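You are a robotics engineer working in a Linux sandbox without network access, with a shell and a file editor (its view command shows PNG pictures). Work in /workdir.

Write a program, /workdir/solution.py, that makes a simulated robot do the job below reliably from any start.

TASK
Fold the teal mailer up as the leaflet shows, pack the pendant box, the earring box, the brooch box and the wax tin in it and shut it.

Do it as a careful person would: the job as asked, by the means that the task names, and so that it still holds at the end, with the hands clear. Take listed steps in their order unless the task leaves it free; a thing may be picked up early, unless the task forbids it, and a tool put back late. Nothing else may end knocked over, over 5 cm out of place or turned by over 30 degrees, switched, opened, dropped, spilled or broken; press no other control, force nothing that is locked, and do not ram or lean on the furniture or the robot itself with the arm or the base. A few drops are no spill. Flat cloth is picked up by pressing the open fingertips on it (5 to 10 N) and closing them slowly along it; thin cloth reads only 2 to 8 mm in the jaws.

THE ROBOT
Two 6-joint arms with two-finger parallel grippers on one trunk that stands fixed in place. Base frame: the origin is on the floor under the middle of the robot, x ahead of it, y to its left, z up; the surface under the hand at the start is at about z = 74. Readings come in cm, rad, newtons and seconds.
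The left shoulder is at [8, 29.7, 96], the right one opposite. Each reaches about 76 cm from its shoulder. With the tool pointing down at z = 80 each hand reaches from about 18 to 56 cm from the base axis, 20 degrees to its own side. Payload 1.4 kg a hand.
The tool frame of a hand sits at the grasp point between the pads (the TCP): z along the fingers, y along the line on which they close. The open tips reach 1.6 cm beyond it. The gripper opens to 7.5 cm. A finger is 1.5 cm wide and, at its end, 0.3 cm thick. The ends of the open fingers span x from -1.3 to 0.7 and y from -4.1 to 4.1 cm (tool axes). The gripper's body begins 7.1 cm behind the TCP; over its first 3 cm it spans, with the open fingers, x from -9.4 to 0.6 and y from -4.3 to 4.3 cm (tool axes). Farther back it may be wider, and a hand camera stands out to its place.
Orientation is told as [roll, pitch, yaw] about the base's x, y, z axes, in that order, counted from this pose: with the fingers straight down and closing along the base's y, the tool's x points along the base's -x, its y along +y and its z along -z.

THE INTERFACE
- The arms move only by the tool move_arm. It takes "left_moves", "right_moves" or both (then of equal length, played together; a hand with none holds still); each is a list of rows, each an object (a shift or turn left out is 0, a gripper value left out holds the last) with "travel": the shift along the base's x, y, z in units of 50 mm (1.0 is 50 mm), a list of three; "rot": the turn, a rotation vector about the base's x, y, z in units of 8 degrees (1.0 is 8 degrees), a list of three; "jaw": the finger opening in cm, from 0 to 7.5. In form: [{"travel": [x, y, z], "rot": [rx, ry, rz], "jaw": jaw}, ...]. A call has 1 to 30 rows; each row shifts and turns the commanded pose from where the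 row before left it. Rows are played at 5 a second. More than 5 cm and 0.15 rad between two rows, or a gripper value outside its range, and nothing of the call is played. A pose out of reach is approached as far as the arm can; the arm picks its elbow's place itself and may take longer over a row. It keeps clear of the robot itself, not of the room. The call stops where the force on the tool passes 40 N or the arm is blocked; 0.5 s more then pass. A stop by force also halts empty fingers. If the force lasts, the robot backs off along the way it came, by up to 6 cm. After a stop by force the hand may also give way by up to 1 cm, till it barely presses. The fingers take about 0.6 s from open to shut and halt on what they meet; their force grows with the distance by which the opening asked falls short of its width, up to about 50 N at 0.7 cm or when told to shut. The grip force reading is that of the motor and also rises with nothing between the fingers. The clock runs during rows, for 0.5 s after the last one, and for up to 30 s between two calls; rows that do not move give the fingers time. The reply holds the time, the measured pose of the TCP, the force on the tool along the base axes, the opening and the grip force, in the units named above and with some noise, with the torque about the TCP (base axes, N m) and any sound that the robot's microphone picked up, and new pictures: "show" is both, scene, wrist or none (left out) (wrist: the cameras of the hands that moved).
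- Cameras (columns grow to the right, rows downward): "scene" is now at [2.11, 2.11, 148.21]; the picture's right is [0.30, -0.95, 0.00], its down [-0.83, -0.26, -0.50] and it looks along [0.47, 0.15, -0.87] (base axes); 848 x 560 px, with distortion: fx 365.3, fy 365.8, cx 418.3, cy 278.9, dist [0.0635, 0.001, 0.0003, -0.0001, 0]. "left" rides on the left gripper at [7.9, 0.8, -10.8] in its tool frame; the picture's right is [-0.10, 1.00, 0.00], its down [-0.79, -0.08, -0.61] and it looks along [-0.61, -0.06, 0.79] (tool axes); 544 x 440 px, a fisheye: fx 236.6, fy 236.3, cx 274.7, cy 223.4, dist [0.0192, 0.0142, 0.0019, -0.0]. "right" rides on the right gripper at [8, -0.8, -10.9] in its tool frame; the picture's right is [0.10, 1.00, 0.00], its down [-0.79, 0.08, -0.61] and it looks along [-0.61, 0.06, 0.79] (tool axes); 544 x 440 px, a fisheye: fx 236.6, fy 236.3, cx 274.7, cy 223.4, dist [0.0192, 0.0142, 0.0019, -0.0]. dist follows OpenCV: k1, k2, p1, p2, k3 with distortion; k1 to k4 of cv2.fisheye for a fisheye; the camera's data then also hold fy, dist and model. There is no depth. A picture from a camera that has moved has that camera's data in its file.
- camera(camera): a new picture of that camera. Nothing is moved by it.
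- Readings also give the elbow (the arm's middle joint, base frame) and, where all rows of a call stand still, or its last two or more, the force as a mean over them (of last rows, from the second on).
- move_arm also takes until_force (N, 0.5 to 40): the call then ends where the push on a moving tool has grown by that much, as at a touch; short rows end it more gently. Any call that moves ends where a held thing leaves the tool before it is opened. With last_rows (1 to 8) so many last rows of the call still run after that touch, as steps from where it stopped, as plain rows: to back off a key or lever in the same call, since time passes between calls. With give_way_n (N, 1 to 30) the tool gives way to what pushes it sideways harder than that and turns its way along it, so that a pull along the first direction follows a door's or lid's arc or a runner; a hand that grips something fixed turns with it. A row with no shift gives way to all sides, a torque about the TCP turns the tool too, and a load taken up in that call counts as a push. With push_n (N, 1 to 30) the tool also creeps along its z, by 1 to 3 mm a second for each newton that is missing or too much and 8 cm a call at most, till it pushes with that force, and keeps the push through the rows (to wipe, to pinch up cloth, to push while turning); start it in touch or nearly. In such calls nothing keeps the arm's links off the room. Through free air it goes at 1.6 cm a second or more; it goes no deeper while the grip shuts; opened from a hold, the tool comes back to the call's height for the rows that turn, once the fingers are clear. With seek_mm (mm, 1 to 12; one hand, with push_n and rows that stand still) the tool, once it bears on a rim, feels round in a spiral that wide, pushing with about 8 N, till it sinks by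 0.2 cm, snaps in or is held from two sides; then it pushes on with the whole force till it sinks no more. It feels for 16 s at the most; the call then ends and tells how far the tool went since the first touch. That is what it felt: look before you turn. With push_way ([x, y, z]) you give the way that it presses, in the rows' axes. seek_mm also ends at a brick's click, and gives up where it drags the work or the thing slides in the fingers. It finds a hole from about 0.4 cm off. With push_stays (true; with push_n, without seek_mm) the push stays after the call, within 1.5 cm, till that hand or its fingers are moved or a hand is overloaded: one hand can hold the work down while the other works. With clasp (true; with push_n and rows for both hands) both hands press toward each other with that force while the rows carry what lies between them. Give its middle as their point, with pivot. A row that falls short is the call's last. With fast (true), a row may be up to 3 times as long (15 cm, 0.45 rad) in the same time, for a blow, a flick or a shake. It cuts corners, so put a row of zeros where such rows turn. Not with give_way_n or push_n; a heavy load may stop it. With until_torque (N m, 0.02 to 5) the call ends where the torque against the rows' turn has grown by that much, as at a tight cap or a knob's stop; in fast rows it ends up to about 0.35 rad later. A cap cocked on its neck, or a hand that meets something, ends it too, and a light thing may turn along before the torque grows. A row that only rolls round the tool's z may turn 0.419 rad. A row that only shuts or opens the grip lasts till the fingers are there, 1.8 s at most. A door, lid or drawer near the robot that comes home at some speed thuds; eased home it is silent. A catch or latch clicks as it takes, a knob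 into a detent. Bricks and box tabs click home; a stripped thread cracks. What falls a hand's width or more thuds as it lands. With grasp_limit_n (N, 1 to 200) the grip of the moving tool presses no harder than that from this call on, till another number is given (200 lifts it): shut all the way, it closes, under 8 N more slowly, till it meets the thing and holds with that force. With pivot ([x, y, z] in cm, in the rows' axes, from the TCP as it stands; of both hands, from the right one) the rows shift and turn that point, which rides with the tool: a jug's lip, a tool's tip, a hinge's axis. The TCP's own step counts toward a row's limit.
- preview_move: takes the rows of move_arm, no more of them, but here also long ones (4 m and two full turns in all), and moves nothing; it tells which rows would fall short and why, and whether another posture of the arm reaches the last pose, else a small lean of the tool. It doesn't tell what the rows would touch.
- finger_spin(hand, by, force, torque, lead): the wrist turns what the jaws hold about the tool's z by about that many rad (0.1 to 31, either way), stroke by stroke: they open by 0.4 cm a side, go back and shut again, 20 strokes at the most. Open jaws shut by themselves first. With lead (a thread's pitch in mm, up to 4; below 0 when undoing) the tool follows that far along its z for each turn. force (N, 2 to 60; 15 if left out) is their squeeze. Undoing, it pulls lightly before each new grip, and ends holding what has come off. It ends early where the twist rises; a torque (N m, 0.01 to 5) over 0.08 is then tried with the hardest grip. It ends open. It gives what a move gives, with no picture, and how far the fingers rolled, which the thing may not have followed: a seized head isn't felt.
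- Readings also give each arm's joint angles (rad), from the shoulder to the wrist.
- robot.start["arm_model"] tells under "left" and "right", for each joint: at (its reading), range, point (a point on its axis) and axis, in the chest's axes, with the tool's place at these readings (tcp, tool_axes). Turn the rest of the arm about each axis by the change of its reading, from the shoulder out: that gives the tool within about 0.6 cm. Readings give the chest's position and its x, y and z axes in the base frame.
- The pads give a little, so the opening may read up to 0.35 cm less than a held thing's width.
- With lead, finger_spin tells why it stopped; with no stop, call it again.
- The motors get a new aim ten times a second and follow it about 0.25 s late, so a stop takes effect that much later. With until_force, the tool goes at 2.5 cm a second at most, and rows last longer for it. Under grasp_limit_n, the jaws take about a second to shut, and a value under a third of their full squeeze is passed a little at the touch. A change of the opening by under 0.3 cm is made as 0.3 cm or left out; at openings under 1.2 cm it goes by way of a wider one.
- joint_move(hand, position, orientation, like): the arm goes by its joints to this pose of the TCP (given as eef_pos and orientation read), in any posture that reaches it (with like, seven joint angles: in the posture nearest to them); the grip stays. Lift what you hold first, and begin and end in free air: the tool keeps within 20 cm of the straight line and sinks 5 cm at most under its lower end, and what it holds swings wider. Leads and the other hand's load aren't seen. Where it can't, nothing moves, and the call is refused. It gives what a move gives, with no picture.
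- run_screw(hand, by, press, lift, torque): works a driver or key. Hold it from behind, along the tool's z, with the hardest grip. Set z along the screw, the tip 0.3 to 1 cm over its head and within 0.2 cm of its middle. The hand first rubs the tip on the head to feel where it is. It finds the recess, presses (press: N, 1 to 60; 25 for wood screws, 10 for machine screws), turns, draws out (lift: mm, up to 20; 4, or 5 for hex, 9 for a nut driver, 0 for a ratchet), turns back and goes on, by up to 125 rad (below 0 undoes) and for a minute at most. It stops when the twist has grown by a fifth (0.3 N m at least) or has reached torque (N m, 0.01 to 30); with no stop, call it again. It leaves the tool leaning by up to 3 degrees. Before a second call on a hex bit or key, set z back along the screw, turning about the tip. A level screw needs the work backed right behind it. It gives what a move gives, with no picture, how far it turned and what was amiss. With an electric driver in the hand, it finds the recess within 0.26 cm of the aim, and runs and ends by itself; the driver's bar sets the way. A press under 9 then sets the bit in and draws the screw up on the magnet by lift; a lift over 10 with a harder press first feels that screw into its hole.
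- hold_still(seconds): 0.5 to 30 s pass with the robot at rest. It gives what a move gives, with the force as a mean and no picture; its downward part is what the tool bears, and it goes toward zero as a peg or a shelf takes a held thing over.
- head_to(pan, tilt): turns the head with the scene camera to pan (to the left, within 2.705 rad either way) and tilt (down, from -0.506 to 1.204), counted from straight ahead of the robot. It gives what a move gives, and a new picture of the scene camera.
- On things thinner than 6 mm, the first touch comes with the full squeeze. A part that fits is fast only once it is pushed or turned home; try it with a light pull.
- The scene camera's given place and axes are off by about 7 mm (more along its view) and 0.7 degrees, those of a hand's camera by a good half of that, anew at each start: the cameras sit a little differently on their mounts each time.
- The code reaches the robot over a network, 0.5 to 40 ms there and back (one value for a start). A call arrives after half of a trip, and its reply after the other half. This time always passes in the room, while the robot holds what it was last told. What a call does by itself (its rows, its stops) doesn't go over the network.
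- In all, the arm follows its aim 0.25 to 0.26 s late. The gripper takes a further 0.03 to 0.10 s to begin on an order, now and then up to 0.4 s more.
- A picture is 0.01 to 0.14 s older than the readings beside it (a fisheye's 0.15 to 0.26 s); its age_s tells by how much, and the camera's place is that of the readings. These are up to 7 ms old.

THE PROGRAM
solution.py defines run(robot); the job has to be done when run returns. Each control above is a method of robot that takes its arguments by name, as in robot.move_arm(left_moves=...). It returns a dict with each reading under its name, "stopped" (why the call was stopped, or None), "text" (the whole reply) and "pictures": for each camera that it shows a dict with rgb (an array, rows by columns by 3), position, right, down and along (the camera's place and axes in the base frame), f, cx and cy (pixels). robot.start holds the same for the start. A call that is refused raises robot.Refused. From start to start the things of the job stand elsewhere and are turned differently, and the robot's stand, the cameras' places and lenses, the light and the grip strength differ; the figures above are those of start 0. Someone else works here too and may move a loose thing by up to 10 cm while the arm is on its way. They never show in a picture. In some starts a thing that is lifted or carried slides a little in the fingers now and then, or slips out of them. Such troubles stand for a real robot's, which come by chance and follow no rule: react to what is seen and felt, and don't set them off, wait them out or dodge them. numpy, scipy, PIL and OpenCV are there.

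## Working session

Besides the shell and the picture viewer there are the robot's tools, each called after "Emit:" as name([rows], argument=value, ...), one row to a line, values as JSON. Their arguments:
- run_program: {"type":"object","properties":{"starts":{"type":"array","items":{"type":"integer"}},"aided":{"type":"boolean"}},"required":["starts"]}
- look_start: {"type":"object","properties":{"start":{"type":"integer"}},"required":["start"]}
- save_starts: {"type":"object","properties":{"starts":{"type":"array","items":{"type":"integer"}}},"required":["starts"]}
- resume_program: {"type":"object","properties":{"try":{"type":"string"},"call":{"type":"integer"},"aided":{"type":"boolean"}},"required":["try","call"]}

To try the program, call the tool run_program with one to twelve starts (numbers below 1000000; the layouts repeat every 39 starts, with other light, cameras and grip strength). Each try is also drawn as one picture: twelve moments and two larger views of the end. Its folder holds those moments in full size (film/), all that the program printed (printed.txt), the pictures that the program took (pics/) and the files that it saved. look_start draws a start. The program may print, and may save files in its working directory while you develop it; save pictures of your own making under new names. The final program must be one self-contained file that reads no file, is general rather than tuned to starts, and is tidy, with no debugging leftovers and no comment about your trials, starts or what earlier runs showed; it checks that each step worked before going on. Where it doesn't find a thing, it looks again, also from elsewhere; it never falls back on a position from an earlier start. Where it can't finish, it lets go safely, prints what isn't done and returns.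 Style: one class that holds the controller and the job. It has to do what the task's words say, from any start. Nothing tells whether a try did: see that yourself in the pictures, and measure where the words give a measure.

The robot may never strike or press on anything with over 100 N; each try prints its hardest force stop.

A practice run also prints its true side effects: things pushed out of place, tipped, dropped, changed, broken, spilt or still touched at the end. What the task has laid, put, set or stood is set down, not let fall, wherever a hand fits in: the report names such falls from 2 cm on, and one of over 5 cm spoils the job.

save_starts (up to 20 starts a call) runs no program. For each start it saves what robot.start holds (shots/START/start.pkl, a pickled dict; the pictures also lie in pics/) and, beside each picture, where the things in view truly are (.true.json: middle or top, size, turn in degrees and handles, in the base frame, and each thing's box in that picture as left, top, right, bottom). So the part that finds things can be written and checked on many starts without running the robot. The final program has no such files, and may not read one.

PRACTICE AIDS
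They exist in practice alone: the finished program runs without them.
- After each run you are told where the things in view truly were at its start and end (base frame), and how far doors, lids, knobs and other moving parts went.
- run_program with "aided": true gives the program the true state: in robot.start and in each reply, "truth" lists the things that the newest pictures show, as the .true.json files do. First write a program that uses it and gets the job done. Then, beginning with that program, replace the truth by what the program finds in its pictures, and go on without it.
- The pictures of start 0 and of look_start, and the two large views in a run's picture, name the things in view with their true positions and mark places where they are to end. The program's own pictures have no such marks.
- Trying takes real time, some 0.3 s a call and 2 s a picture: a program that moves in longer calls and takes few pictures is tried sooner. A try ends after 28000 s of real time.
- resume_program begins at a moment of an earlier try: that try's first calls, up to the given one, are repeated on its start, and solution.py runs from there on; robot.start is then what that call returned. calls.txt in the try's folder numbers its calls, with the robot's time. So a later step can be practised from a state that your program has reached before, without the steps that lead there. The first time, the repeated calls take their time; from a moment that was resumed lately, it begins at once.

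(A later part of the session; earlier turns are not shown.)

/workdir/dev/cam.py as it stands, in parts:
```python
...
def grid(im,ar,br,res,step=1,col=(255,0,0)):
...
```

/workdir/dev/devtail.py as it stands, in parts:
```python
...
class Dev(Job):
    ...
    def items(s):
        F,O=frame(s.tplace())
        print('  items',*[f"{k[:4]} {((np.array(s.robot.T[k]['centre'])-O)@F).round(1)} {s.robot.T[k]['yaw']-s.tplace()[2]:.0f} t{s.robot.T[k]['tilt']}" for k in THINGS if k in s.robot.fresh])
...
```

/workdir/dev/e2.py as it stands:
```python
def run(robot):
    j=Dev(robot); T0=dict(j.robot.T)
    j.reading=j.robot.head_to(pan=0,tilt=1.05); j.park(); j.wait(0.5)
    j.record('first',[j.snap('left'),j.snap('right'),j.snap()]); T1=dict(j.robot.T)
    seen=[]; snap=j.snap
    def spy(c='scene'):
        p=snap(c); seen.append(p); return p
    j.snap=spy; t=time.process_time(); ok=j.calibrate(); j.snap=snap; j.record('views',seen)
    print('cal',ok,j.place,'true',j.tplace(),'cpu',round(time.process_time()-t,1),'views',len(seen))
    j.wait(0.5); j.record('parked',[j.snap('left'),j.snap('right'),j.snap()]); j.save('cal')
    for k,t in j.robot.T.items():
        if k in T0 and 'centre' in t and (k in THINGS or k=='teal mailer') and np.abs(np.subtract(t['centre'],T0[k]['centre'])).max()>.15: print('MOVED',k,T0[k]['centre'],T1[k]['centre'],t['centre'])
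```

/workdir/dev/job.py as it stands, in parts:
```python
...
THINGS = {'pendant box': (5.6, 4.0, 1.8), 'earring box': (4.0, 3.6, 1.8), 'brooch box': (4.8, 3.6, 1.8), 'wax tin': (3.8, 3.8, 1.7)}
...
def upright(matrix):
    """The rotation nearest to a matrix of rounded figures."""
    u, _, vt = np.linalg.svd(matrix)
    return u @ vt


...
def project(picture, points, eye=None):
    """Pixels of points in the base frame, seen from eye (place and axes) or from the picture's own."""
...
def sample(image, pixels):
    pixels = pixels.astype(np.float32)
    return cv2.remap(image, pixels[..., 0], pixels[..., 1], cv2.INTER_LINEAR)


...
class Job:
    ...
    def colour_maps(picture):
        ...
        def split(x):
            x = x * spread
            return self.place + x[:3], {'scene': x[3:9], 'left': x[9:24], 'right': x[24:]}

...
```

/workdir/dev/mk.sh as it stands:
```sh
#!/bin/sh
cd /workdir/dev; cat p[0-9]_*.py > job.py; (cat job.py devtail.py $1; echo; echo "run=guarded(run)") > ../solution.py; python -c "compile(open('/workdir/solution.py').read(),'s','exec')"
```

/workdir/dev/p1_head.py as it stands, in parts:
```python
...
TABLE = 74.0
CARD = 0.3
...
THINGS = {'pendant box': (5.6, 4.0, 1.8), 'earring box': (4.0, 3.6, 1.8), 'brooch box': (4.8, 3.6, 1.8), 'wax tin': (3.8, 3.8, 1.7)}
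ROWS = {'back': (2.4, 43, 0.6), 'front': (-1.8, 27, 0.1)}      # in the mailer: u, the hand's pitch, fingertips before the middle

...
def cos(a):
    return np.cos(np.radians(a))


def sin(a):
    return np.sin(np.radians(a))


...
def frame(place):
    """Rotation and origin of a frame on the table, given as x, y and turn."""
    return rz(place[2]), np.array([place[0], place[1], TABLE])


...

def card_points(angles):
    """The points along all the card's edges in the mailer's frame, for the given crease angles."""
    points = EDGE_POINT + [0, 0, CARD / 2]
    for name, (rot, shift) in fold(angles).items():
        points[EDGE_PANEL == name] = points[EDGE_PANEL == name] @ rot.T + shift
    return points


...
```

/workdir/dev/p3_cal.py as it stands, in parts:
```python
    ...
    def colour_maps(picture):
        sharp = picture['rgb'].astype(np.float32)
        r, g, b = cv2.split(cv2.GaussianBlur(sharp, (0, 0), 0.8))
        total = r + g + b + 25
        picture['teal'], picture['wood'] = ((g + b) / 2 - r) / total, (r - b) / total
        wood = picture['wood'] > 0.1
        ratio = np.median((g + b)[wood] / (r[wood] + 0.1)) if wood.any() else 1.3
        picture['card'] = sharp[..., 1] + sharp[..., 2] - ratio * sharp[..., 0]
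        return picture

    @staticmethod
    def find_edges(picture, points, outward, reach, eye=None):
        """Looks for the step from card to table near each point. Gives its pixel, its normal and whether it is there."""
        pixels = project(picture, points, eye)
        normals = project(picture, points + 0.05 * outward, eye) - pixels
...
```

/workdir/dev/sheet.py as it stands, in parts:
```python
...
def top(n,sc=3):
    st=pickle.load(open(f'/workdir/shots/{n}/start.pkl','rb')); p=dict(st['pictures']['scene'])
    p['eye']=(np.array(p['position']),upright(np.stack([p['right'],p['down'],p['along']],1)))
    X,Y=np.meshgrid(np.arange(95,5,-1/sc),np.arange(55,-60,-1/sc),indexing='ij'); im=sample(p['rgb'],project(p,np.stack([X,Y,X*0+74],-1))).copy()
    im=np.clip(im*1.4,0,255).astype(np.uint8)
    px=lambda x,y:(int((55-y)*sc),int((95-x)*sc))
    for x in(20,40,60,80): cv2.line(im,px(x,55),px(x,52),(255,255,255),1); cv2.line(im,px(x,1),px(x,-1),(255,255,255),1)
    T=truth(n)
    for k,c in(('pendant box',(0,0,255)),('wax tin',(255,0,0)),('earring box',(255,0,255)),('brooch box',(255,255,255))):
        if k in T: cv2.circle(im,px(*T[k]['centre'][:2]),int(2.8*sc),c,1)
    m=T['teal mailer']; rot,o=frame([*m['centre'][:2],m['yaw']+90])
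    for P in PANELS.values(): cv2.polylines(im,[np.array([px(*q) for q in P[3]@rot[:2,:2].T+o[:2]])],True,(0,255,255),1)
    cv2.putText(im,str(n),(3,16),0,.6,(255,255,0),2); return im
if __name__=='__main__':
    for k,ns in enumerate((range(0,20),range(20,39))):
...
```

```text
                                                                               ~~~~~~^^^^^^^
  File "solution.py", line 1021, in save
    pickle.dump(d,open(name+'.pkl','wb')); print('== saved',name,'call',s.robot.n,'t',s.reading['t'])
    ~~~~~~~~~~~^^^^^^^^^^^^^^^^^^^^^^^^^^
_pickle.PicklingError: Can't pickle <class '<run_path>.Dev'>: import of module '<run_path>' failed

start 10: the program crashed; ended at 71 s after 58 calls; force stops 0; side effects: none; picture: runs/062_start10/film.png
truly, at the start (base frame, cm): teal mailer middle [33.6, 9.9, 74.1], turned 158.0 degrees; pendant box middle [53.7, 29.0, 74.9], turned -126.0 degrees; teal mailer inside top [33.4, 9.5, 74.3], turned 158.0 degrees; earring box middle [46.3, -23.8, 74.9], turned 99.0 degrees; brooch box middle [48.8, -12.9, 74.9], turned 111.0 degrees; wax tin middle [44.8, 27.1, 74.8], turned 160.0 degrees; teal mailer right front ear middle [26.5, 21.0, 74.1], turned to -0.0 degrees (shut 90.0, open 0.0); teal mailer front wall middle [36.5, 17.1, 74.1], turned to 0.0 degrees (shut 90.0, open 0.0); teal mailer right outer wall middle [22.9, 14.2, 74.1], turned to -0.0 degrees (shut 90.0, open 0.0); teal mailer tuck flap middle [25.1, -11.2, 74.1], turned to -0.0 degrees (shut 90.0, open 0.0); teal mailer lid middle [27.8, -4.4, 74.1], turned to -0.0 degrees (shut 90.0, open 0.0); teal mailer right wall top middle [20.1, 15.3, 74.1], turned to -0.0 degrees (shut 90.0, open 0.0); teal mailer right inner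 wall middle [17.4, 16.4, 74.1], turned to -0.0 degrees (shut 90.0, open 0.0); teal mailer left lid wing middle [36.7, -8.1, 74.1], turned to 0.0 degrees (shut 90.0, open 0.0); teal mailer right lid wing middle [18.9, -0.9, 74.1], turned to 0.0 degrees (shut 90.0, open 0.0); teal mailer right back ear middle [20.8, 6.8, 74.1], turned to 0.0 degrees (shut 90.0, open 0.0)
truly, at the end (base frame, cm): teal mailer middle [33.6, 9.9, 74.1], turned 158.0 degrees; pendant box middle [53.7, 29.0, 74.9], turned -126.0 degrees; teal mailer inside top [33.4, 9.5, 74.3], turned 158.0 degrees; earring box middle [46.3, -23.8, 74.9], turned 99.0 degrees; brooch box middle [48.8, -12.9, 74.9], turned 111.0 degrees; wax tin middle [44.8, 27.1, 74.8], turned 160.0 degrees; teal mailer right front ear middle [26.5, 21.0, 74.1], turned to -0.0 degrees (shut 90.0, open 0.0); teal mailer front wall middle [36.5, 17.1, 74.1], turned to 0.0 degrees (shut 90.0, open 0.0); teal mailer right wall top middle [20.1, 15.3, 74.1], turned to -0.0 degrees (shut 90.0, open 0.0); teal mailer right outer wall middle [22.9, 14.2, 74.1], turned to -0.0 degrees (shut 90.0, open 0.0); teal mailer right inner wall middle [17.4, 16.4, 74.1], turned to -0.0 degrees (shut 90.0, open 0.0); teal mailer tuck flap middle [25.1, -11.2, 74.1], turned to -0.0 degrees (shut 90.0, open 0.0); teal mailer left lid wing middle [36.7, -8.1, 74.1], turned to 0.0 degrees (shut 90.0, open 0.0); teal mailer left front ear middle [46.4, 13.0, 74.1], turned to -0.0 degrees (shut 90.0, open 0.0); teal mailer right back ear middle [20.8, 6.8, 74.1], turned to 0.0 degrees (shut 90.0, open 0.0); teal mailer lid middle [27.8, -4.4, 74.1], turned to -0.0 degrees (shut 90.0, open 0.0)
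truly, parts that move: teal mailer right front ear turns from 90 (shut) to 0 (open) degrees: -0 at the start, -0 to -0 on the way, -0 at the end; teal mailer front wall turns from 90 (shut) to 0 (open) degrees: 0 at the start, 0 to 0 on the way, 0 at the end; teal mailer right outer wall turns from 90 (shut) to 0 (open) degrees: -0 at the start, -0 to -0 on the way, -0 at the end; teal mailer tuck flap turns from 90 (shut) to 0 (open) degrees: -0 at the start, -0 to -0 on the way, -0 at the end; teal mailer lid turns from 90 (shut) to 0 (open) degrees: -0 at the start, -0 to -0 on the way, -0 at the end; teal mailer right wall top turns from 90 (shut) to 0 (open) degrees: -0 at the start, -0 to -0 on the way, -0 at the end; teal mailer right inner wall turns from 90 (shut) to 0 (open) degrees: -0 at the start, -0 to -0 on the way, -0 at the end; teal mailer left lid wing turns from 90 (shut) to 0 (open) degrees: 0 at the start, 0 to 0 on the way, 0 at the end
cal True [  32.38   10.23 -111.12] true [  33.6    9.9 -111.9] cpu 3.5 views 16
Traceback (most recent call last):
  File "solution.py", line 1079, in run
    try: f(robot)
         ~^^^^^^^
  File "solution.py", line 1092, in run
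    j.wait(0.5); j.record('parked',[j.snap('left'),j.snap('right'),j.snap()]); j.save('cal')
                                                                               ~~~~~~^^^^^^^
  File "solution.py", line 1021, in save
    pickle.dump(d,open(name+'.pkl','wb')); print('== saved',name,'call',s.robot.n,'t',s.reading['t'])
    ~~~~~~~~~~~^^^^^^^^^^^^^^^^^^^^^^^^^^
_pickle.PicklingError: Can't pickle <class '<run_path>.Dev'>: import of module '<run_path>' failed

start 17: the program crashed; ended at 69 s after 58 calls; force stops 0; side effects: none; picture: runs/062_start17/film.png
truly, at the start (base frame, cm): teal mailer middle [28.9, 11.1, 74.1], turned -119.0 degrees; pendant box middle [22.5, 32.1, 74.9], turned 115.0 degrees; teal mailer inside top [29.2, 10.9, 74.3], turned -119.0 degrees; earring box middle [42.9, -29.2, 74.9], turned -37.0 degrees; brooch box middle [32.9, -21.6, 74.9], turned 106.0 degrees; wax tin middle [29.9, 33.5, 74.8], turned -177.0 degrees; teal mailer left inner wall middle [37.2, 26.4, 74.1], turned to -0.0 degrees (shut 90.0, open 0.0); teal mailer left wall top middle [35.8, 23.8, 74.1], turned to -0.0 degrees (shut 90.0, open 0.0); teal mailer left outer wall middle [34.4, 21.2, 74.1], turned to -0.0 degrees (shut 90.0, open 0.0); teal mailer left front ear middle [27.3, 24.2, 74.1], turned to -0.0 degrees (shut 90.0, open 0.0); teal mailer right back ear middle [30.5, -2.0, 74.1], turned to 0.0 degrees (shut 90.0, open 0.0); teal mailer right wall top middle [22.0, -1.6, 74.1], turned to -0.0 degrees (shut 90.0, open 0.0); teal mailer right outer wall middle [23.4, 1.0, 74.1], turned to -0.0 degrees (shut 90.0, open 0.0); teal mailer right inner wall middle [20.6, -4.1, 74.1], turned to -0.0 degrees (shut 90.0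, open 0.0); teal mailer left back ear middle [40.7, 16.9, 74.1], turned to 0.0 degrees (shut 90.0, open 0.0); teal mailer right lid wing middle [37.9, -4.7, 74.1], turned to 0.0 degrees (shut 90.0, open 0.0)
truly, at the end (base frame, cm): teal mailer middle [28.9, 11.1, 74.1], turned -119.0 degrees; pendant box middle [22.5, 32.1, 74.9], turned 115.0 degrees; teal mailer inside top [29.2, 10.9, 74.3], turned -119.0 degrees; earring box middle [42.9, -29.2, 74.9], turned -37.0 degrees; brooch box middle [32.9, -21.6, 74.9], turned 106.0 degrees; wax tin middle [29.9, 33.5, 74.8], turned -177.0 degrees; teal mailer left front ear middle [27.3, 24.2, 74.1], turned to -0.0 degrees (shut 90.0, open 0.0); teal mailer left inner wall middle [37.2, 26.4, 74.1], turned to -0.0 degrees (shut 90.0, open 0.0); teal mailer left wall top middle [35.8, 23.8, 74.1], turned to -0.0 degrees (shut 90.0, open 0.0); teal mailer left outer wall middle [34.4, 21.2, 74.1], turned to -0.0 degrees (shut 90.0, open 0.0); teal mailer front wall middle [22.1, 14.8, 74.1], turned to 0.0 degrees (shut 90.0, open 0.0); teal mailer left back ear middle [40.7, 16.9, 74.1], turned to 0.0 degrees (shut 90.0, open 0.0); teal mailer back wall middle [35.7, 7.4, 74.1], turned to -0.0 degrees (shut 90.0, open 0.0); teal mailer left lid wing middle [47.1, 12.1, 74.1], turned to 0.0 degrees (shut 90.0, open 0.0); teal mailer right front ear middle [17.0, 5.4, 74.1], turned to -0.0 degrees (shut 90.0, open 0.0); teal mailer right inner wall middle [20.6, -4.1, 74.1], turned to -0.0 degrees (shut 90.0, open 0.0)
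truly, parts that move: teal mailer left inner wall turns from 90 (shut) to 0 (open) degrees: -0 at the start, -0 to -0 on the way, -0 at the end; teal mailer left wall top turns from 90 (shut) to 0 (open) degrees: -0 at the start, -0 to -0 on the way, -0 at the end; teal mailer left outer wall turns from 90 (shut) to 0 (open) degrees: -0 at the start, -0 to -0 on the way, -0 at the end; teal mailer left front ear turns from 90 (shut) to 0 (open) degrees: -0 at the start, -0 to -0 on the way, -0 at the end; teal mailer right back ear turns from 90 (shut) to 0 (open) degrees: 0 at the start, 0 to 0 on the way, 0 at the end; teal mailer right wall top turns from 90 (shut) to 0 (open) degrees: -0 at the start, -0 to -0 on the way, -0 at the end; teal mailer right outer wall turns from 90 (shut) to 0 (open) degrees: -0 at the start, -0 to -0 on the way, -0 at the end; teal mailer right inner wall turns from 90 (shut) to 0 (open) degrees: -0 at the start, -0 to -0 on the way, -0 at the end
cal True [ 28.97  12.06 -26.8 ] true [ 28.9   11.1  -28.51] cpu 3.7 views 16
Traceback (most recent call last):
  File "solution.py", line 1079, in run
    try: f(robot)
         ~^^^^^^^
  File "solution.py", line 1092, in run
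    j.wait(0.5); j.record('parked',[j.snap('left'),j.snap('right'),j.snap()]); j.save('cal')
                                                                               ~~~~~~^^^^^^^
  File "solution.py", line 1021, in save
    pickle.dump(d,open(name+'.pkl','wb')); print('== saved',name,'call',s.robot.n,'t',s.reading['t'])
    ~~~~~~~~~~~^^^^^^^^^^^^^^^^^^^^^^^^^^
_pickle.PicklingError: Can't pickle <class '<run_path>.Dev'>: import of module '<run_path>' failed
```

```bash
cd /workdir/dev; cat > rec.py <<'E'
import pickle,glob,cv2,numpy as np
from job import *
np.set_printoptions(precision=2,suppress=True,linewidth=200)
def load(f):
    d=pickle.load(open(f if f[0]=='/' else '/workdir/runs/'+f+'.pkl','rb'))
    j=Job.__new__(Job); j.__dict__.update(arm=d['arm'],flaws=d['flaws'],scene_flaws=d['scene_flaws'],place=d['place'],angles=dict(d['angles']),things=dict(d['things']),leaflet=d.get('leaflet',np.zeros((0,3))))
    for p in d['pics']: p['rgb']=cv2.imdecode(p['rgb'],1); j.colour_maps(p)
    return j,d['pics'],d
def tile(ims,n,f='/tmp/m.png'):
    h=max(i.shape[0] for i in ims); w=max(i.shape[1] for i in ims)
    ims=[np.pad(i if i.ndim==3 else np.dstack([i]*3),((0,h-i.shape[0]),(0,w-i.shape[1]),(0,0))) for i in ims]; ims+=[ims[0]*0]*(-len(ims)%n)
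    cv2.imwrite(f,np.vstack([np.hstack(ims[i:i+n]) for i in range(0,len(ims),n)]).astype(np.uint8)[...,::-1])
def plan(p,sc=4,z=74,x=(95,10),y=(55,-60),key='rgb'):
    X,Y=np.meshgrid(np.arange(x[0],x[1],-1/sc),np.arange(y[0],y[1],-1/sc),indexing='ij'); return sample(p[key],project(p,np.stack([X,Y,X*0+z],-1))).copy()
E
python - <<'E'
from rec import *
ims=[]
for n in (4,8,17):
    j,P,d=load(f'062_start{n}/rec_parked'); ims+=[P[0]['rgb'],P[2]['rgb'][60:500,152:696],P[1]['rgb']]
tile(ims,3)
E
```

```text
(no output)
```

View /tmp/m.png

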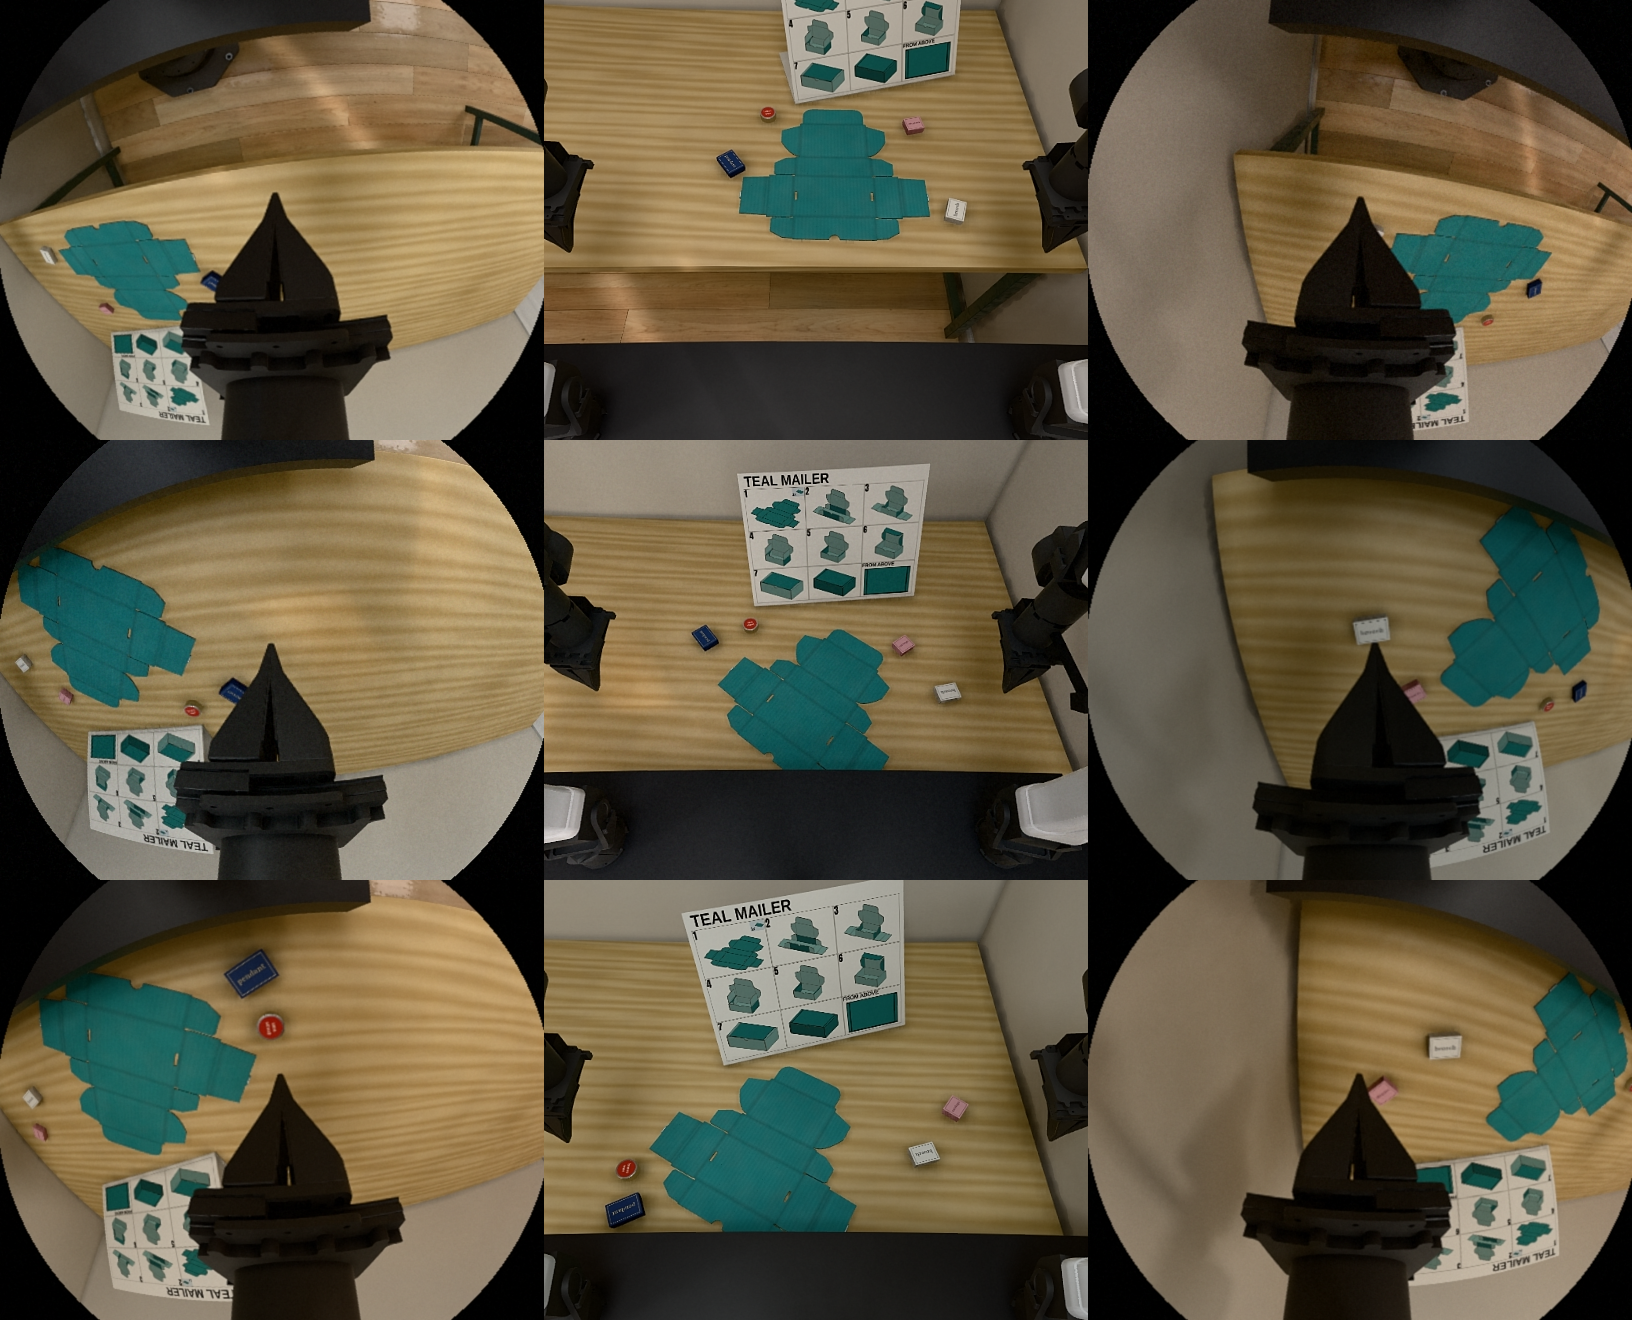

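```bash
cd /workdir/dev; cat > v1.py <<'E'
from rec import *
import sheet
def first(n):
    st=pickle.load(open(f'/workdir/shots/{n}/start.pkl','rb')); p=dict(st['pictures']['scene'],camera='scene')
    p['eye']=p['told']=(np.array(p['position']),upright(np.stack([p['right'],p['down'],p['along']],1))); return Job.colour_maps(p)
if __name__=='__main__':
    ims=[]
    for n in range(39):
        p=first(n); im=plan(p,6,x=(42,16),y=(45,-45)).astype(np.float32); w=plan(p,6,x=(42,16),y=(45,-45),key='wood')>0.1
        L=np.log(im+1); L[~w]=np.nan
        prof=np.nanmedian(np.stack([L[...,1],L[...,0]-L[...,1],L[...,1]-L[...,2]],-1),1); prof-=np.nanmedian(prof[:40],0)
        out=np.zeros((156,210,3),np.uint8); out[:,:60]=np.clip(im[:,40:100]*1.2,0,255)
        for k,c,s in((0,(255,255,255),120),(1,(255,0,0),400),(2,(0,160,255),250)):
            ok=np.isfinite(prof[:,k]); cv2.polylines(out,[np.c_[135+s*prof[ok,k],np.nonzero(ok)[0]].astype(np.int32)],False,c)
        cv2.putText(out,str(n),(62,14),0,.5,(255,255,0),1); ims.append(out)
    tile(ims,8)
    # colours
    for k in list(THINGS)+['teal mailer','wood']:
        C=[]
        for n in (0,1,2,3,4,5,6,7,8,9,10,17):
            j,P,d=load(f'062_start{n}/rec_parked'); off=np.r_[j.place[:2]-d['all']['teal mailer']['centre'][:2],0]
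            for p in P:
                c=np.array(d['all'][k]['centre'])+off+[0,0,.9*(k in THINGS)] if k!='wood' else np.array([45,0,74.])
                r=1.0 if k!='wood' else 30
                px=project(p,c+np.stack(np.meshgrid(np.linspace(-r,r,9),np.linspace(-r,r,9),[0]),-1)[:,:,0]); v=sample(p['rgb'],px).reshape(-1,3).astype(float)
                if k=='wood': v=v[sample(p['wood'],px).ravel()>.1]
                v=np.median(v,0)
                if v.max()>45: C.append([*v,(v[0]-v[1])/(v.sum()+25),(v[2]-v[1])/(v.sum()+25)])
        C=np.array(C); print(k,len(C),*[np.percentile(C[:,i],[0,10,50,90,100]) for i in(1,3,4)])
E
python -W ignore v1.py
```

```text
pendant box 29 [24.  31.  38.  54.2 73. ] [-0.16 -0.15 -0.08  0.    0.05] [-0.05  0.06  0.18  0.23  0.25]
earring box 31 [ 95.  97. 105. 121. 137.] [0.06 0.07 0.11 0.12 0.13] [-0.11 -0.07 -0.01  0.02  0.03]
brooch box 29 [112.  134.6 152.  179.  203. ] [-0.03 -0.01  0.01  0.03  0.08] [-0.12 -0.05 -0.03 -0.    0.  ]
wax tin 28 [ 30.   39.7  57.   94.9 134. ] [0.08 0.12 0.3  0.44 0.46] [-0.14 -0.11 -0.08 -0.06 -0.03]
teal mailer 36 [ 79.   84.5  95.  105.  119. ] [-0.36 -0.34 -0.33 -0.3  -0.29] [-0.05 -0.03 -0.    0.02  0.03]
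wood 36 [ 57.    93.5  106.25 123.5  131.5 ] [0.03 0.05 0.07 0.1  0.11] [-0.16 -0.15 -0.12 -0.1  -0.09]
```

View /tmp/m.png

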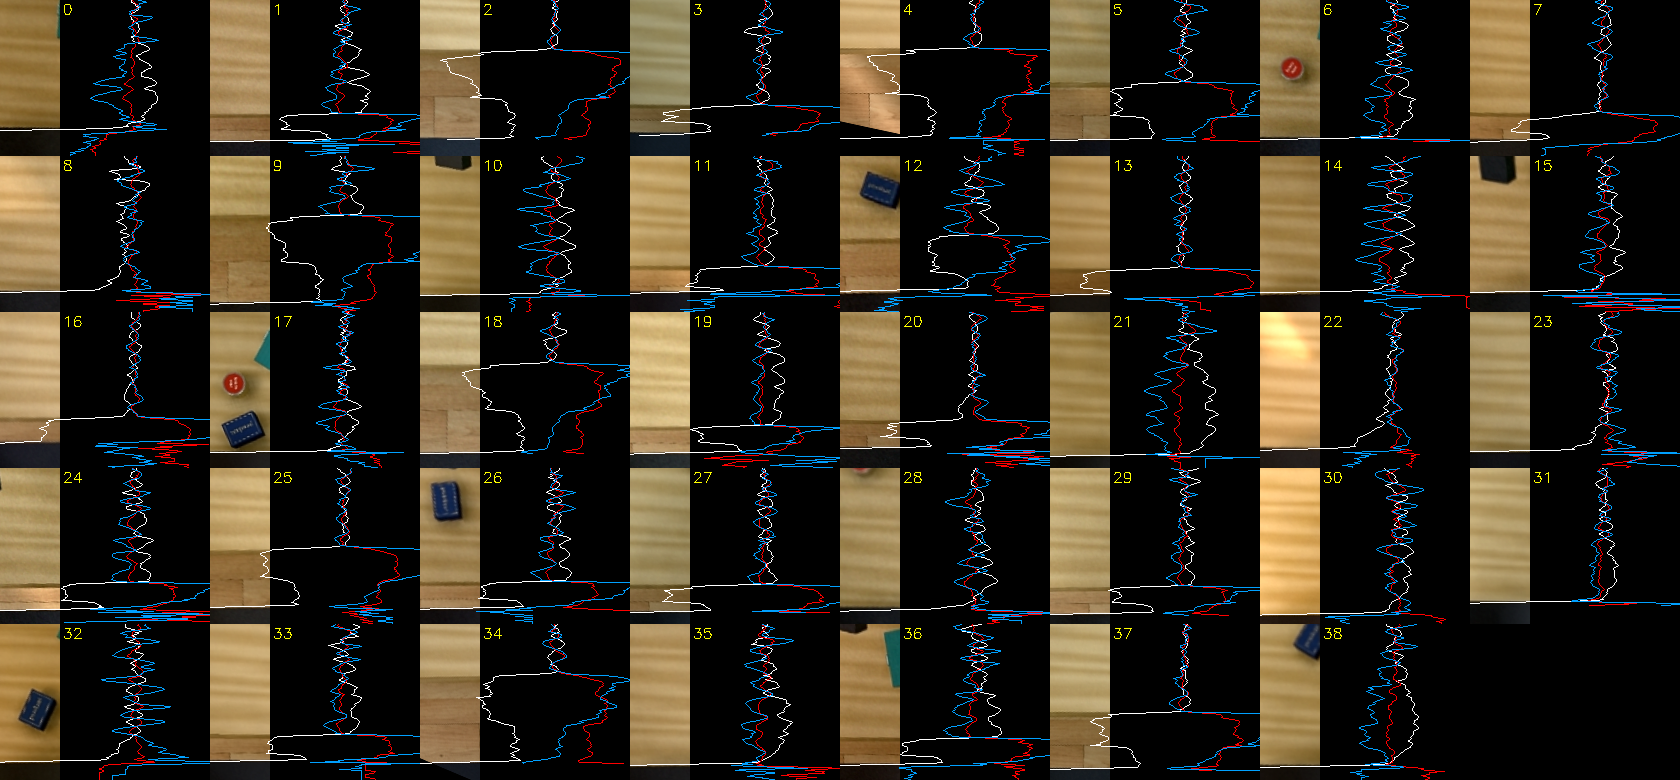

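```bash
cd /workdir/dev; cat > v2.py <<'E'
from rec import *
from v1 import first
import sheet
WOOD=np.array([135,108,64.])
def bal(p):
    g=np.stack(np.meshgrid(np.arange(36,58,.5),np.arange(-36,36,.5),[74.]),-1)[:,:,0]; px=project(p,g)
    v=sample(p['rgb'],px)[sample(p['wood'],px)>.08]
    c=cv2.GaussianBlur(p['rgb'].astype(np.float32),(0,0),.8)*(WOOD/np.median(v,0)).astype(np.float32); r,g,b=cv2.split(c); t=r+g+b+25
    return np.dstack([(r-g)/t,(b-g)/t,np.log(t/332)]),c
ims=[]
C={k:[] for k in list(THINGS)+['teal mailer']}
for n in (0,1,2,3,4,5,6,7,8,9,10,17):
    j,P,d=load(f'062_start{n}/rec_parked'); off=np.r_[j.place[:2]-d['all']['teal mailer']['centre'][:2],0]; _,V,_=load(f'062_start{n}/rec_views')
    for p in [P[2],V[2],V[9]]:
        h,c=bal(p)
        for k in C:
            ce=np.array(d['all'][k]['centre'])+off+[0,0,.9*(k in THINGS)]
            px=project(p,ce+np.stack(np.meshgrid(np.linspace(-1,1,9),np.linspace(-1,1,9),[0]),-1)[:,:,0]); v=np.median(sample(h,px).reshape(-1,3),0)
            if p is P[2]: C[k].append(v)
            if k in THINGS and p is P[2]:
                x,y=px[4,4].astype(int); ims.append(cv2.resize(np.clip(c[y-22:y+22,x-22:x+22]*1.2,0,255),None,fx=3,fy=3,interpolation=cv2.INTER_CUBIC).clip(0,255))
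for k,v in C.items(): print(k,*[np.percentile(np.array(v)[:,i],[0,50,100]) for i in range(3)])
tile(ims,12)
E
python -W ignore v2.py
```

```text
pendant box [-0.13 -0.09 -0.08] [0.12 0.15 0.2 ] [-1.   -0.87 -0.81]
earring box [0.12 0.13 0.13] [-0.03 -0.01  0.01] [-0.01  0.06  0.17]
brooch box [0.02 0.02 0.02] [-0.06 -0.04 -0.01] [0.19 0.28 0.44]
wax tin [0.31 0.36 0.42] [-0.1  -0.08 -0.06] [-0.49 -0.37 -0.16]
teal mailer [-0.36 -0.33 -0.3 ] [-0.06 -0.03  0.  ] [-0.55 -0.49 -0.35]
```

View /tmp/m.png

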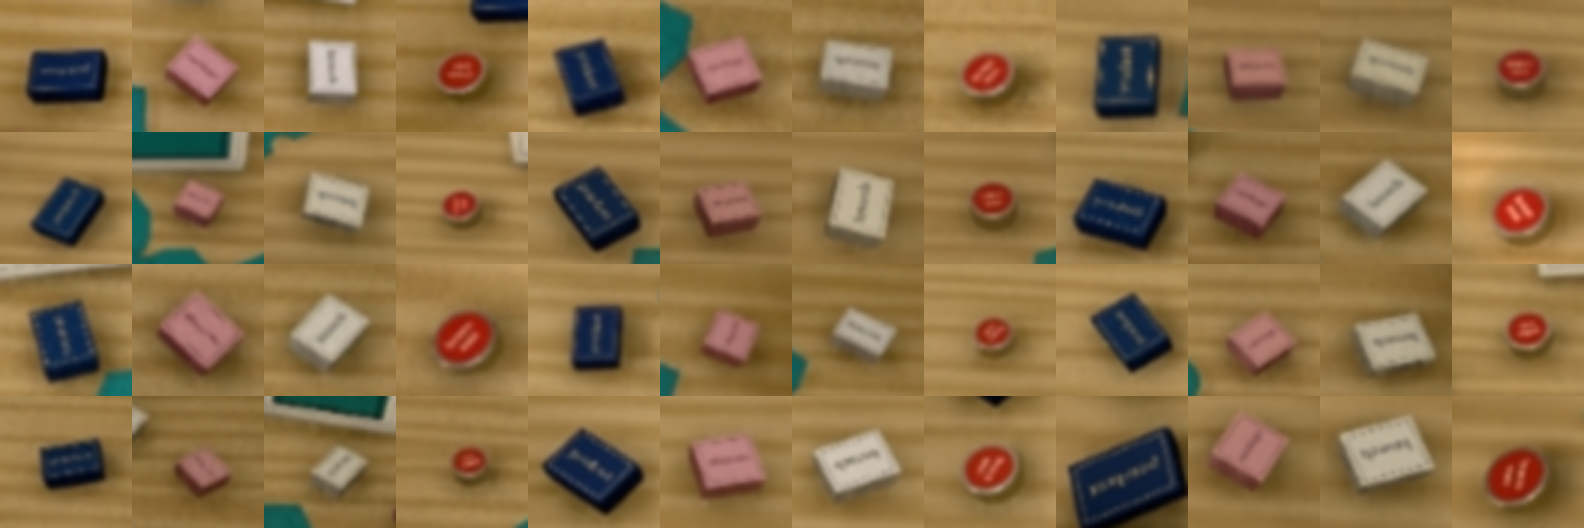

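```bash
cd /workdir/dev; python - <<'E'
s=open('p1_head.py').read()
s=s.replace('''ROWS = {''','''HUES = {'pendant box': (-0.09, 0.15, -0.9), 'earring box': (0.13, -0.01, 0.05), 'brooch box': (0.02, -0.04, 0.3),
        'wax tin': (0.36, -0.08, -0.35), 'wood': (0.08, -0.13, 0)}      # redness, blueness and brightness beside the wood
ROWS = {''')
s=s.replace('''def card_points(angles):''','''def grid(xs, ys, height=0.0):
    """Points that high over the table, a row for each x."""
    return np.stack(np.meshgrid(xs, ys, [TABLE + height], indexing='ij'), -1)[:, :, 0]


def window(pixels, picture, margin):
    """The rows and columns of a picture round some pixels."""
    size = picture['rgb'].shape[1::-1]
    low = np.clip(pixels.reshape(-1, 2).min(0) - margin, 0, np.subtract(size, 4)).astype(int)
    high = np.clip(pixels.reshape(-1, 2).max(0) + margin, low + 4, size).astype(int)
    return slice(low[1], high[1]), slice(low[0], high[0])


def paint(part, shapes, gaps=()):
    """Paints shapes into a part of a picture and gaps into them, as softly as a camera sees them."""
    rows, columns = part
    size = (columns.stop - columns.start, rows.stop - rows.start)
    canvas = np.zeros((3 * size[1], 3 * size[0]), np.uint8)
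    for outlines, value in ((shapes, 255), (gaps, 0)):
        for outline in outlines:
            cv2.fillPoly(canvas, [((outline - [columns.start, rows.start]) * 48 + 16.5).astype(np.int32)], value, shift=4)
    return cv2.GaussianBlur(cv2.resize(canvas, size, interpolation=cv2.INTER_AREA) / np.float32(255), (0, 0), 1.0)


def refine(misfit, x, steps, scales=(3, 2, 1, 1)):
    """Least squares for a misfit that is rough on a fine scale. Gives the best figures and their cost."""
    miss = misfit(x)
    for scale in scales:
        slopes = np.stack([misfit(x + step) - misfit(x - step) for step in np.diag(scale * steps / 2)], 1)
        shift = np.clip(np.linalg.lstsq(slopes, -miss, rcond=None)[0], -5, 5) * scale * steps
        x, miss = min([(x, miss)] + [(x + k * shift, misfit(x + k * shift)) for k in (0.4, 1, 2)],
                      key=lambda trial: trial[1] @ trial[1])
    return x, miss @ miss


def outline(name, spot, height):
    """The corners of a thing at a spot (x, y and turn), that high over the table."""
    length, width, _ = THINGS[name]
    corners = ([(0.47 * cos(a), 0.47 * sin(a), 0) for a in range(0, 360, 20)] if length == width
               else [(0.5, 0.5, 0), (-0.5, 0.5, 0), (-0.5, -0.5, 0), (0.5, -0.5, 0)])
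    rot, origin = frame(spot)
    return (np.array(corners) * [length, width, 0]) @ rot.T + origin + [0, 0, height]


def card_points(angles):''')
open('p1_head.py','w').write(s)
s=open('p3_cal.py').read()
s=s.replace('''        picture['card'] = sharp[..., 1] + sharp[..., 2] - ratio * sharp[..., 0]
''','''        picture['card'] = sharp[..., 1] + sharp[..., 2] - ratio * sharp[..., 0]
        pixels = project(picture, grid(np.arange(36, 58, 0.5), np.arange(-38, 38, 0.5)))
        wood = np.vstack([sample(sharp, pixels)[sample(picture['wood'], pixels) > 0.08], [WOOD]])
        r, g, b = cv2.split(cv2.GaussianBlur(sharp, (0, 0), 0.6) * (WOOD / np.median(wood, 0)).astype(np.float32))
        total = r + g + b + 25
        picture['hue'] = np.dstack([(r - g) / total, (b - g) / total, np.log(total / (WOOD.sum() + 25))]).astype(np.float32)
''')
open('p3_cal.py','w').write(s)
s=open('p1_head.py').read()
s=s.replace("HUES = {","WOOD = np.array([135, 108, 64])         # pictures are balanced to give the table this colour\nHUES = {")
open('p1_head.py','w').write(s)
E
cat > p4_see.py <<'E'

    # ---- looking ----

    @staticmethod
    def likeness(picture, name):
        return np.exp(-0.5 * (((picture['hue'] - HUES[name]) / [0.06, 0.045, 0.35])**2).sum(2)).astype(np.float32)

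    def survey(self, picture):
        """Finds the table's near edge and its ends, and the foot of whatever stands behind the flat mailer."""
        xs, ys = np.arange(15, 100, 0.5), np.arange(-60, 60, 0.5)
        points = grid(xs, ys)
        redness, blueness, light = cv2.split(sample(picture['hue'], project(picture, points)))
        wood = (blueness < -0.075) & (redness > 0) & (light > -1.2)
        rows = np.array([np.median(row[seen]) if seen.sum() > 30 else -9 for row, seen in zip(light, wood)])
        near = xs[(xs < 40) & (rows < np.median(rows[(xs > 38) & (xs < 52)]) - 0.25)].max(initial=xs[0])
        ends = ys[(wood & (light > -0.45))[xs > near].sum(0) > 25]
        self.table = (near, ends.min(), ends.max())
        rot, origin = frame(self.place)
        card = cKDTree(card_points(self.angles) @ rot.T + origin).query(points)[0]
        blocked = ~wood & (card > 1) & (xs > near + 5)[:, None]
        blocked = cv2.morphologyEx(blocked.astype(np.uint8), cv2.MORPH_OPEN, np.ones((21, 15), np.uint8))
        self.leaflet = np.array([points[column.argmax(), k] for k, column in enumerate(blocked.T)
                                 if column.any() and abs(ys[k]) < 38 and k % 2]).reshape(-1, 3)

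    def find_thing(self, picture, name, near=(50, 0), within=60):
        """A thing's spot, at most that far from a place, or None."""
        height = THINGS[name][2]
        points = grid(np.arange(-within, within, 0.4) + near[0], np.arange(-within, within, 0.4) + near[1], height)
        like = sample(self.likeness(picture, name), project(picture, points))
        score = cv2.blur(like, (7, 7)) - cv2.blur(like, (33, 33))
        x, y = points[..., 0], points[..., 1]
        score[(x < self.table[0]) | (y < self.table[1]) | (y > self.table[2])
              | (x > np.interp(y, self.leaflet[:, 1], self.leaflet[:, 0]) - 1)] = 0
        if score.max() < 0.3:
            return None
        x, y, _ = points.reshape(-1, 3)[score.argmax()]
        floor = CARD if self.inside([x, y]) else 0
        part = window(project(picture, grid([x - 3.6, x + 3.6], [y - 3.6, y + 3.6], 1)), picture, 2)
        seen = (cv2.GaussianBlur(picture['hue'][part], (0, 0), 0.6) / [0.1, 0.1, 0.7]).reshape(-1, 3)
        teal = np.clip(picture['teal'][part] / 0.3, 0, 1)

        def misfit(spot):
            top, foot = (project(picture, outline(name, spot, floor + z)) for z in (height, 0))
            whole = paint(part, [cv2.convexHull(np.vstack([top, foot]).astype(np.float32))[:, 0]])
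            regions = np.stack([paint(part, [top]), whole, (1 - whole) * teal, np.ones_like(whole)], -1).reshape(-1, 4)
            return (regions @ np.linalg.lstsq(regions, seen, rcond=None)[0] - seen).ravel()

        steps = np.array([0.15, 0.15, 4])
        spot = min((refine(misfit, np.array([x, y, turn]), steps, (3, 2)) for turn in range(0, 180, 30)), key=lambda fit: fit[1])[0]
        return refine(misfit, spot, steps)[0]

    def inside(self, spot):
        """Whether a spot lies over the mailer's floor."""
        rot, origin = frame(self.place)
        return (np.abs(([*spot[:2], TABLE] - origin) @ rot)[:2] < [5, 8]).all()
E
./mk.sh e2.py; cat > v3.py <<'E'
from rec import *
import time,sys
ims=[]; E={k:[] for k in THINGS}
for n in (0,1,2,3,4,5,6,7,8,9,10,17):
    j,P,d=load(f'062_start{n}/rec_parked'); _,V,_=load(f'062_start{n}/rec_views'); m=d['all']['teal mailer']
    F,O=frame([*m['centre'][:2],m['yaw']+90]); F2,O2=frame(j.place); j.survey(P[2]); im=plan(P[2],3,x=(100,15),y=(60,-60))
    px=lambda X:np.c_[(60-X[:,1])*3,(100-X[:,0])*3].astype(np.int32)
    cv2.polylines(im,[px(j.leaflet)],False,(255,0,0)); t=j.table; cv2.polylines(im,[px(np.array([[100,t[1]],[t[0],t[1]],[t[0],t[2]],[100,t[2]]]))],False,(0,0,255)); ims.append(im)
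    o=f'{n} {np.array(t)}'; t0=time.time()
    for k in THINGS:
        T=d['all'][k]; c=F2@F.T@(np.array(T['centre'])-O)+O2; yaw=T['yaw']+j.place[2]-m['yaw']-90; s=j.find_thing(P[2],k)
        if s is None: o+=' NONE'; continue
        e=np.r_[s[:2]-c[:2],0 if k=='wax tin' else (s[2]-yaw+90)%180-90]; E[k].append(e); o+=f' {e.round(1)}'
    print(o,round(time.time()-t0,1))
tile(ims,4)
E
python -W ignore v3.py
```

```text
0 [ 19.  -49.   59.5] [-0.1 -0.1 -3.4] [-0.2 -0.2 -0.6] [-0.1 -0.2 -0.5] [0.2 0.1 0. ] 0.3
1 [ 23.5 -47.5  59.5] [-1.  -0.3  1.7] [ 0.1 -0.  -0.7] [ 0.1 -0.1  1.1] [-0.1  0.2  0. ] 0.3
2 [ 32.  -60.   59.5] [-0.4 -0.2 -0.7] [ 0.1 -0.4 -0.9] [-0.1 -0.3  0.2] [ 0.3 -0.2  0. ] 0.3
3 [ 23.  -47.   59.5] [-0.3 -0.3 -1.5] [ 0.  -0.1  0.9] [-0.1 -0.   0.6] [0.3 0.1 0. ] 0.3
4 [ 32.5 -60.   59.5] [-0.7 -0.3  0.1] [ 0.1 -0.1  0.9] [-0.1 -0.   0.1] [0.1 0.  0. ] 0.3
5 [ 27.  -51.5  59.5] [-1.2 -0.1 -0.1] [0.2 0.1 0. ] [0.2 0.  1. ] NONE 0.3
6 [ 18.  -48.   59.5] [-0.6 -0.3 -1.2] [-0.1 -0.1 -0.8] [ 0.1 -0.2 -0.9] NONE 0.2
7 [ 22.  -55.5  59.5] [-0.5  0.1 -0.8] [-0.1 -0.3 -1. ] [ 0.2 -0.3 -0.2] [0.  0.1 0. ] 0.3
8 [ 19.  -54.5  59.5] [-0.8 -0.3  2.4] [ 0.2  0.  -1. ] [ 0.3 -0.1  2. ] [-0.   0.1  0. ] 0.3
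9 [ 33.  -54.5  59.5] [-1.  -0.2 -3.6] [ 0.1 -0.   2. ] [0. 0. 1.] [ 0.1 -0.   0. ] 0.3
10 [ 17.5 -47.   59.5] [-0.4 -0.4  0.4] [-0.  -0.2  0. ] [-0.1 -0.  -0.3] [0.2 0.  0. ] 0.3
17 [ 17.5 -56.   59.5] [-0.1 -0.1 -1.9] [-0.2 -0.3  0.6] [-0.3 -0.1 -1.3] NONE 0.2
```

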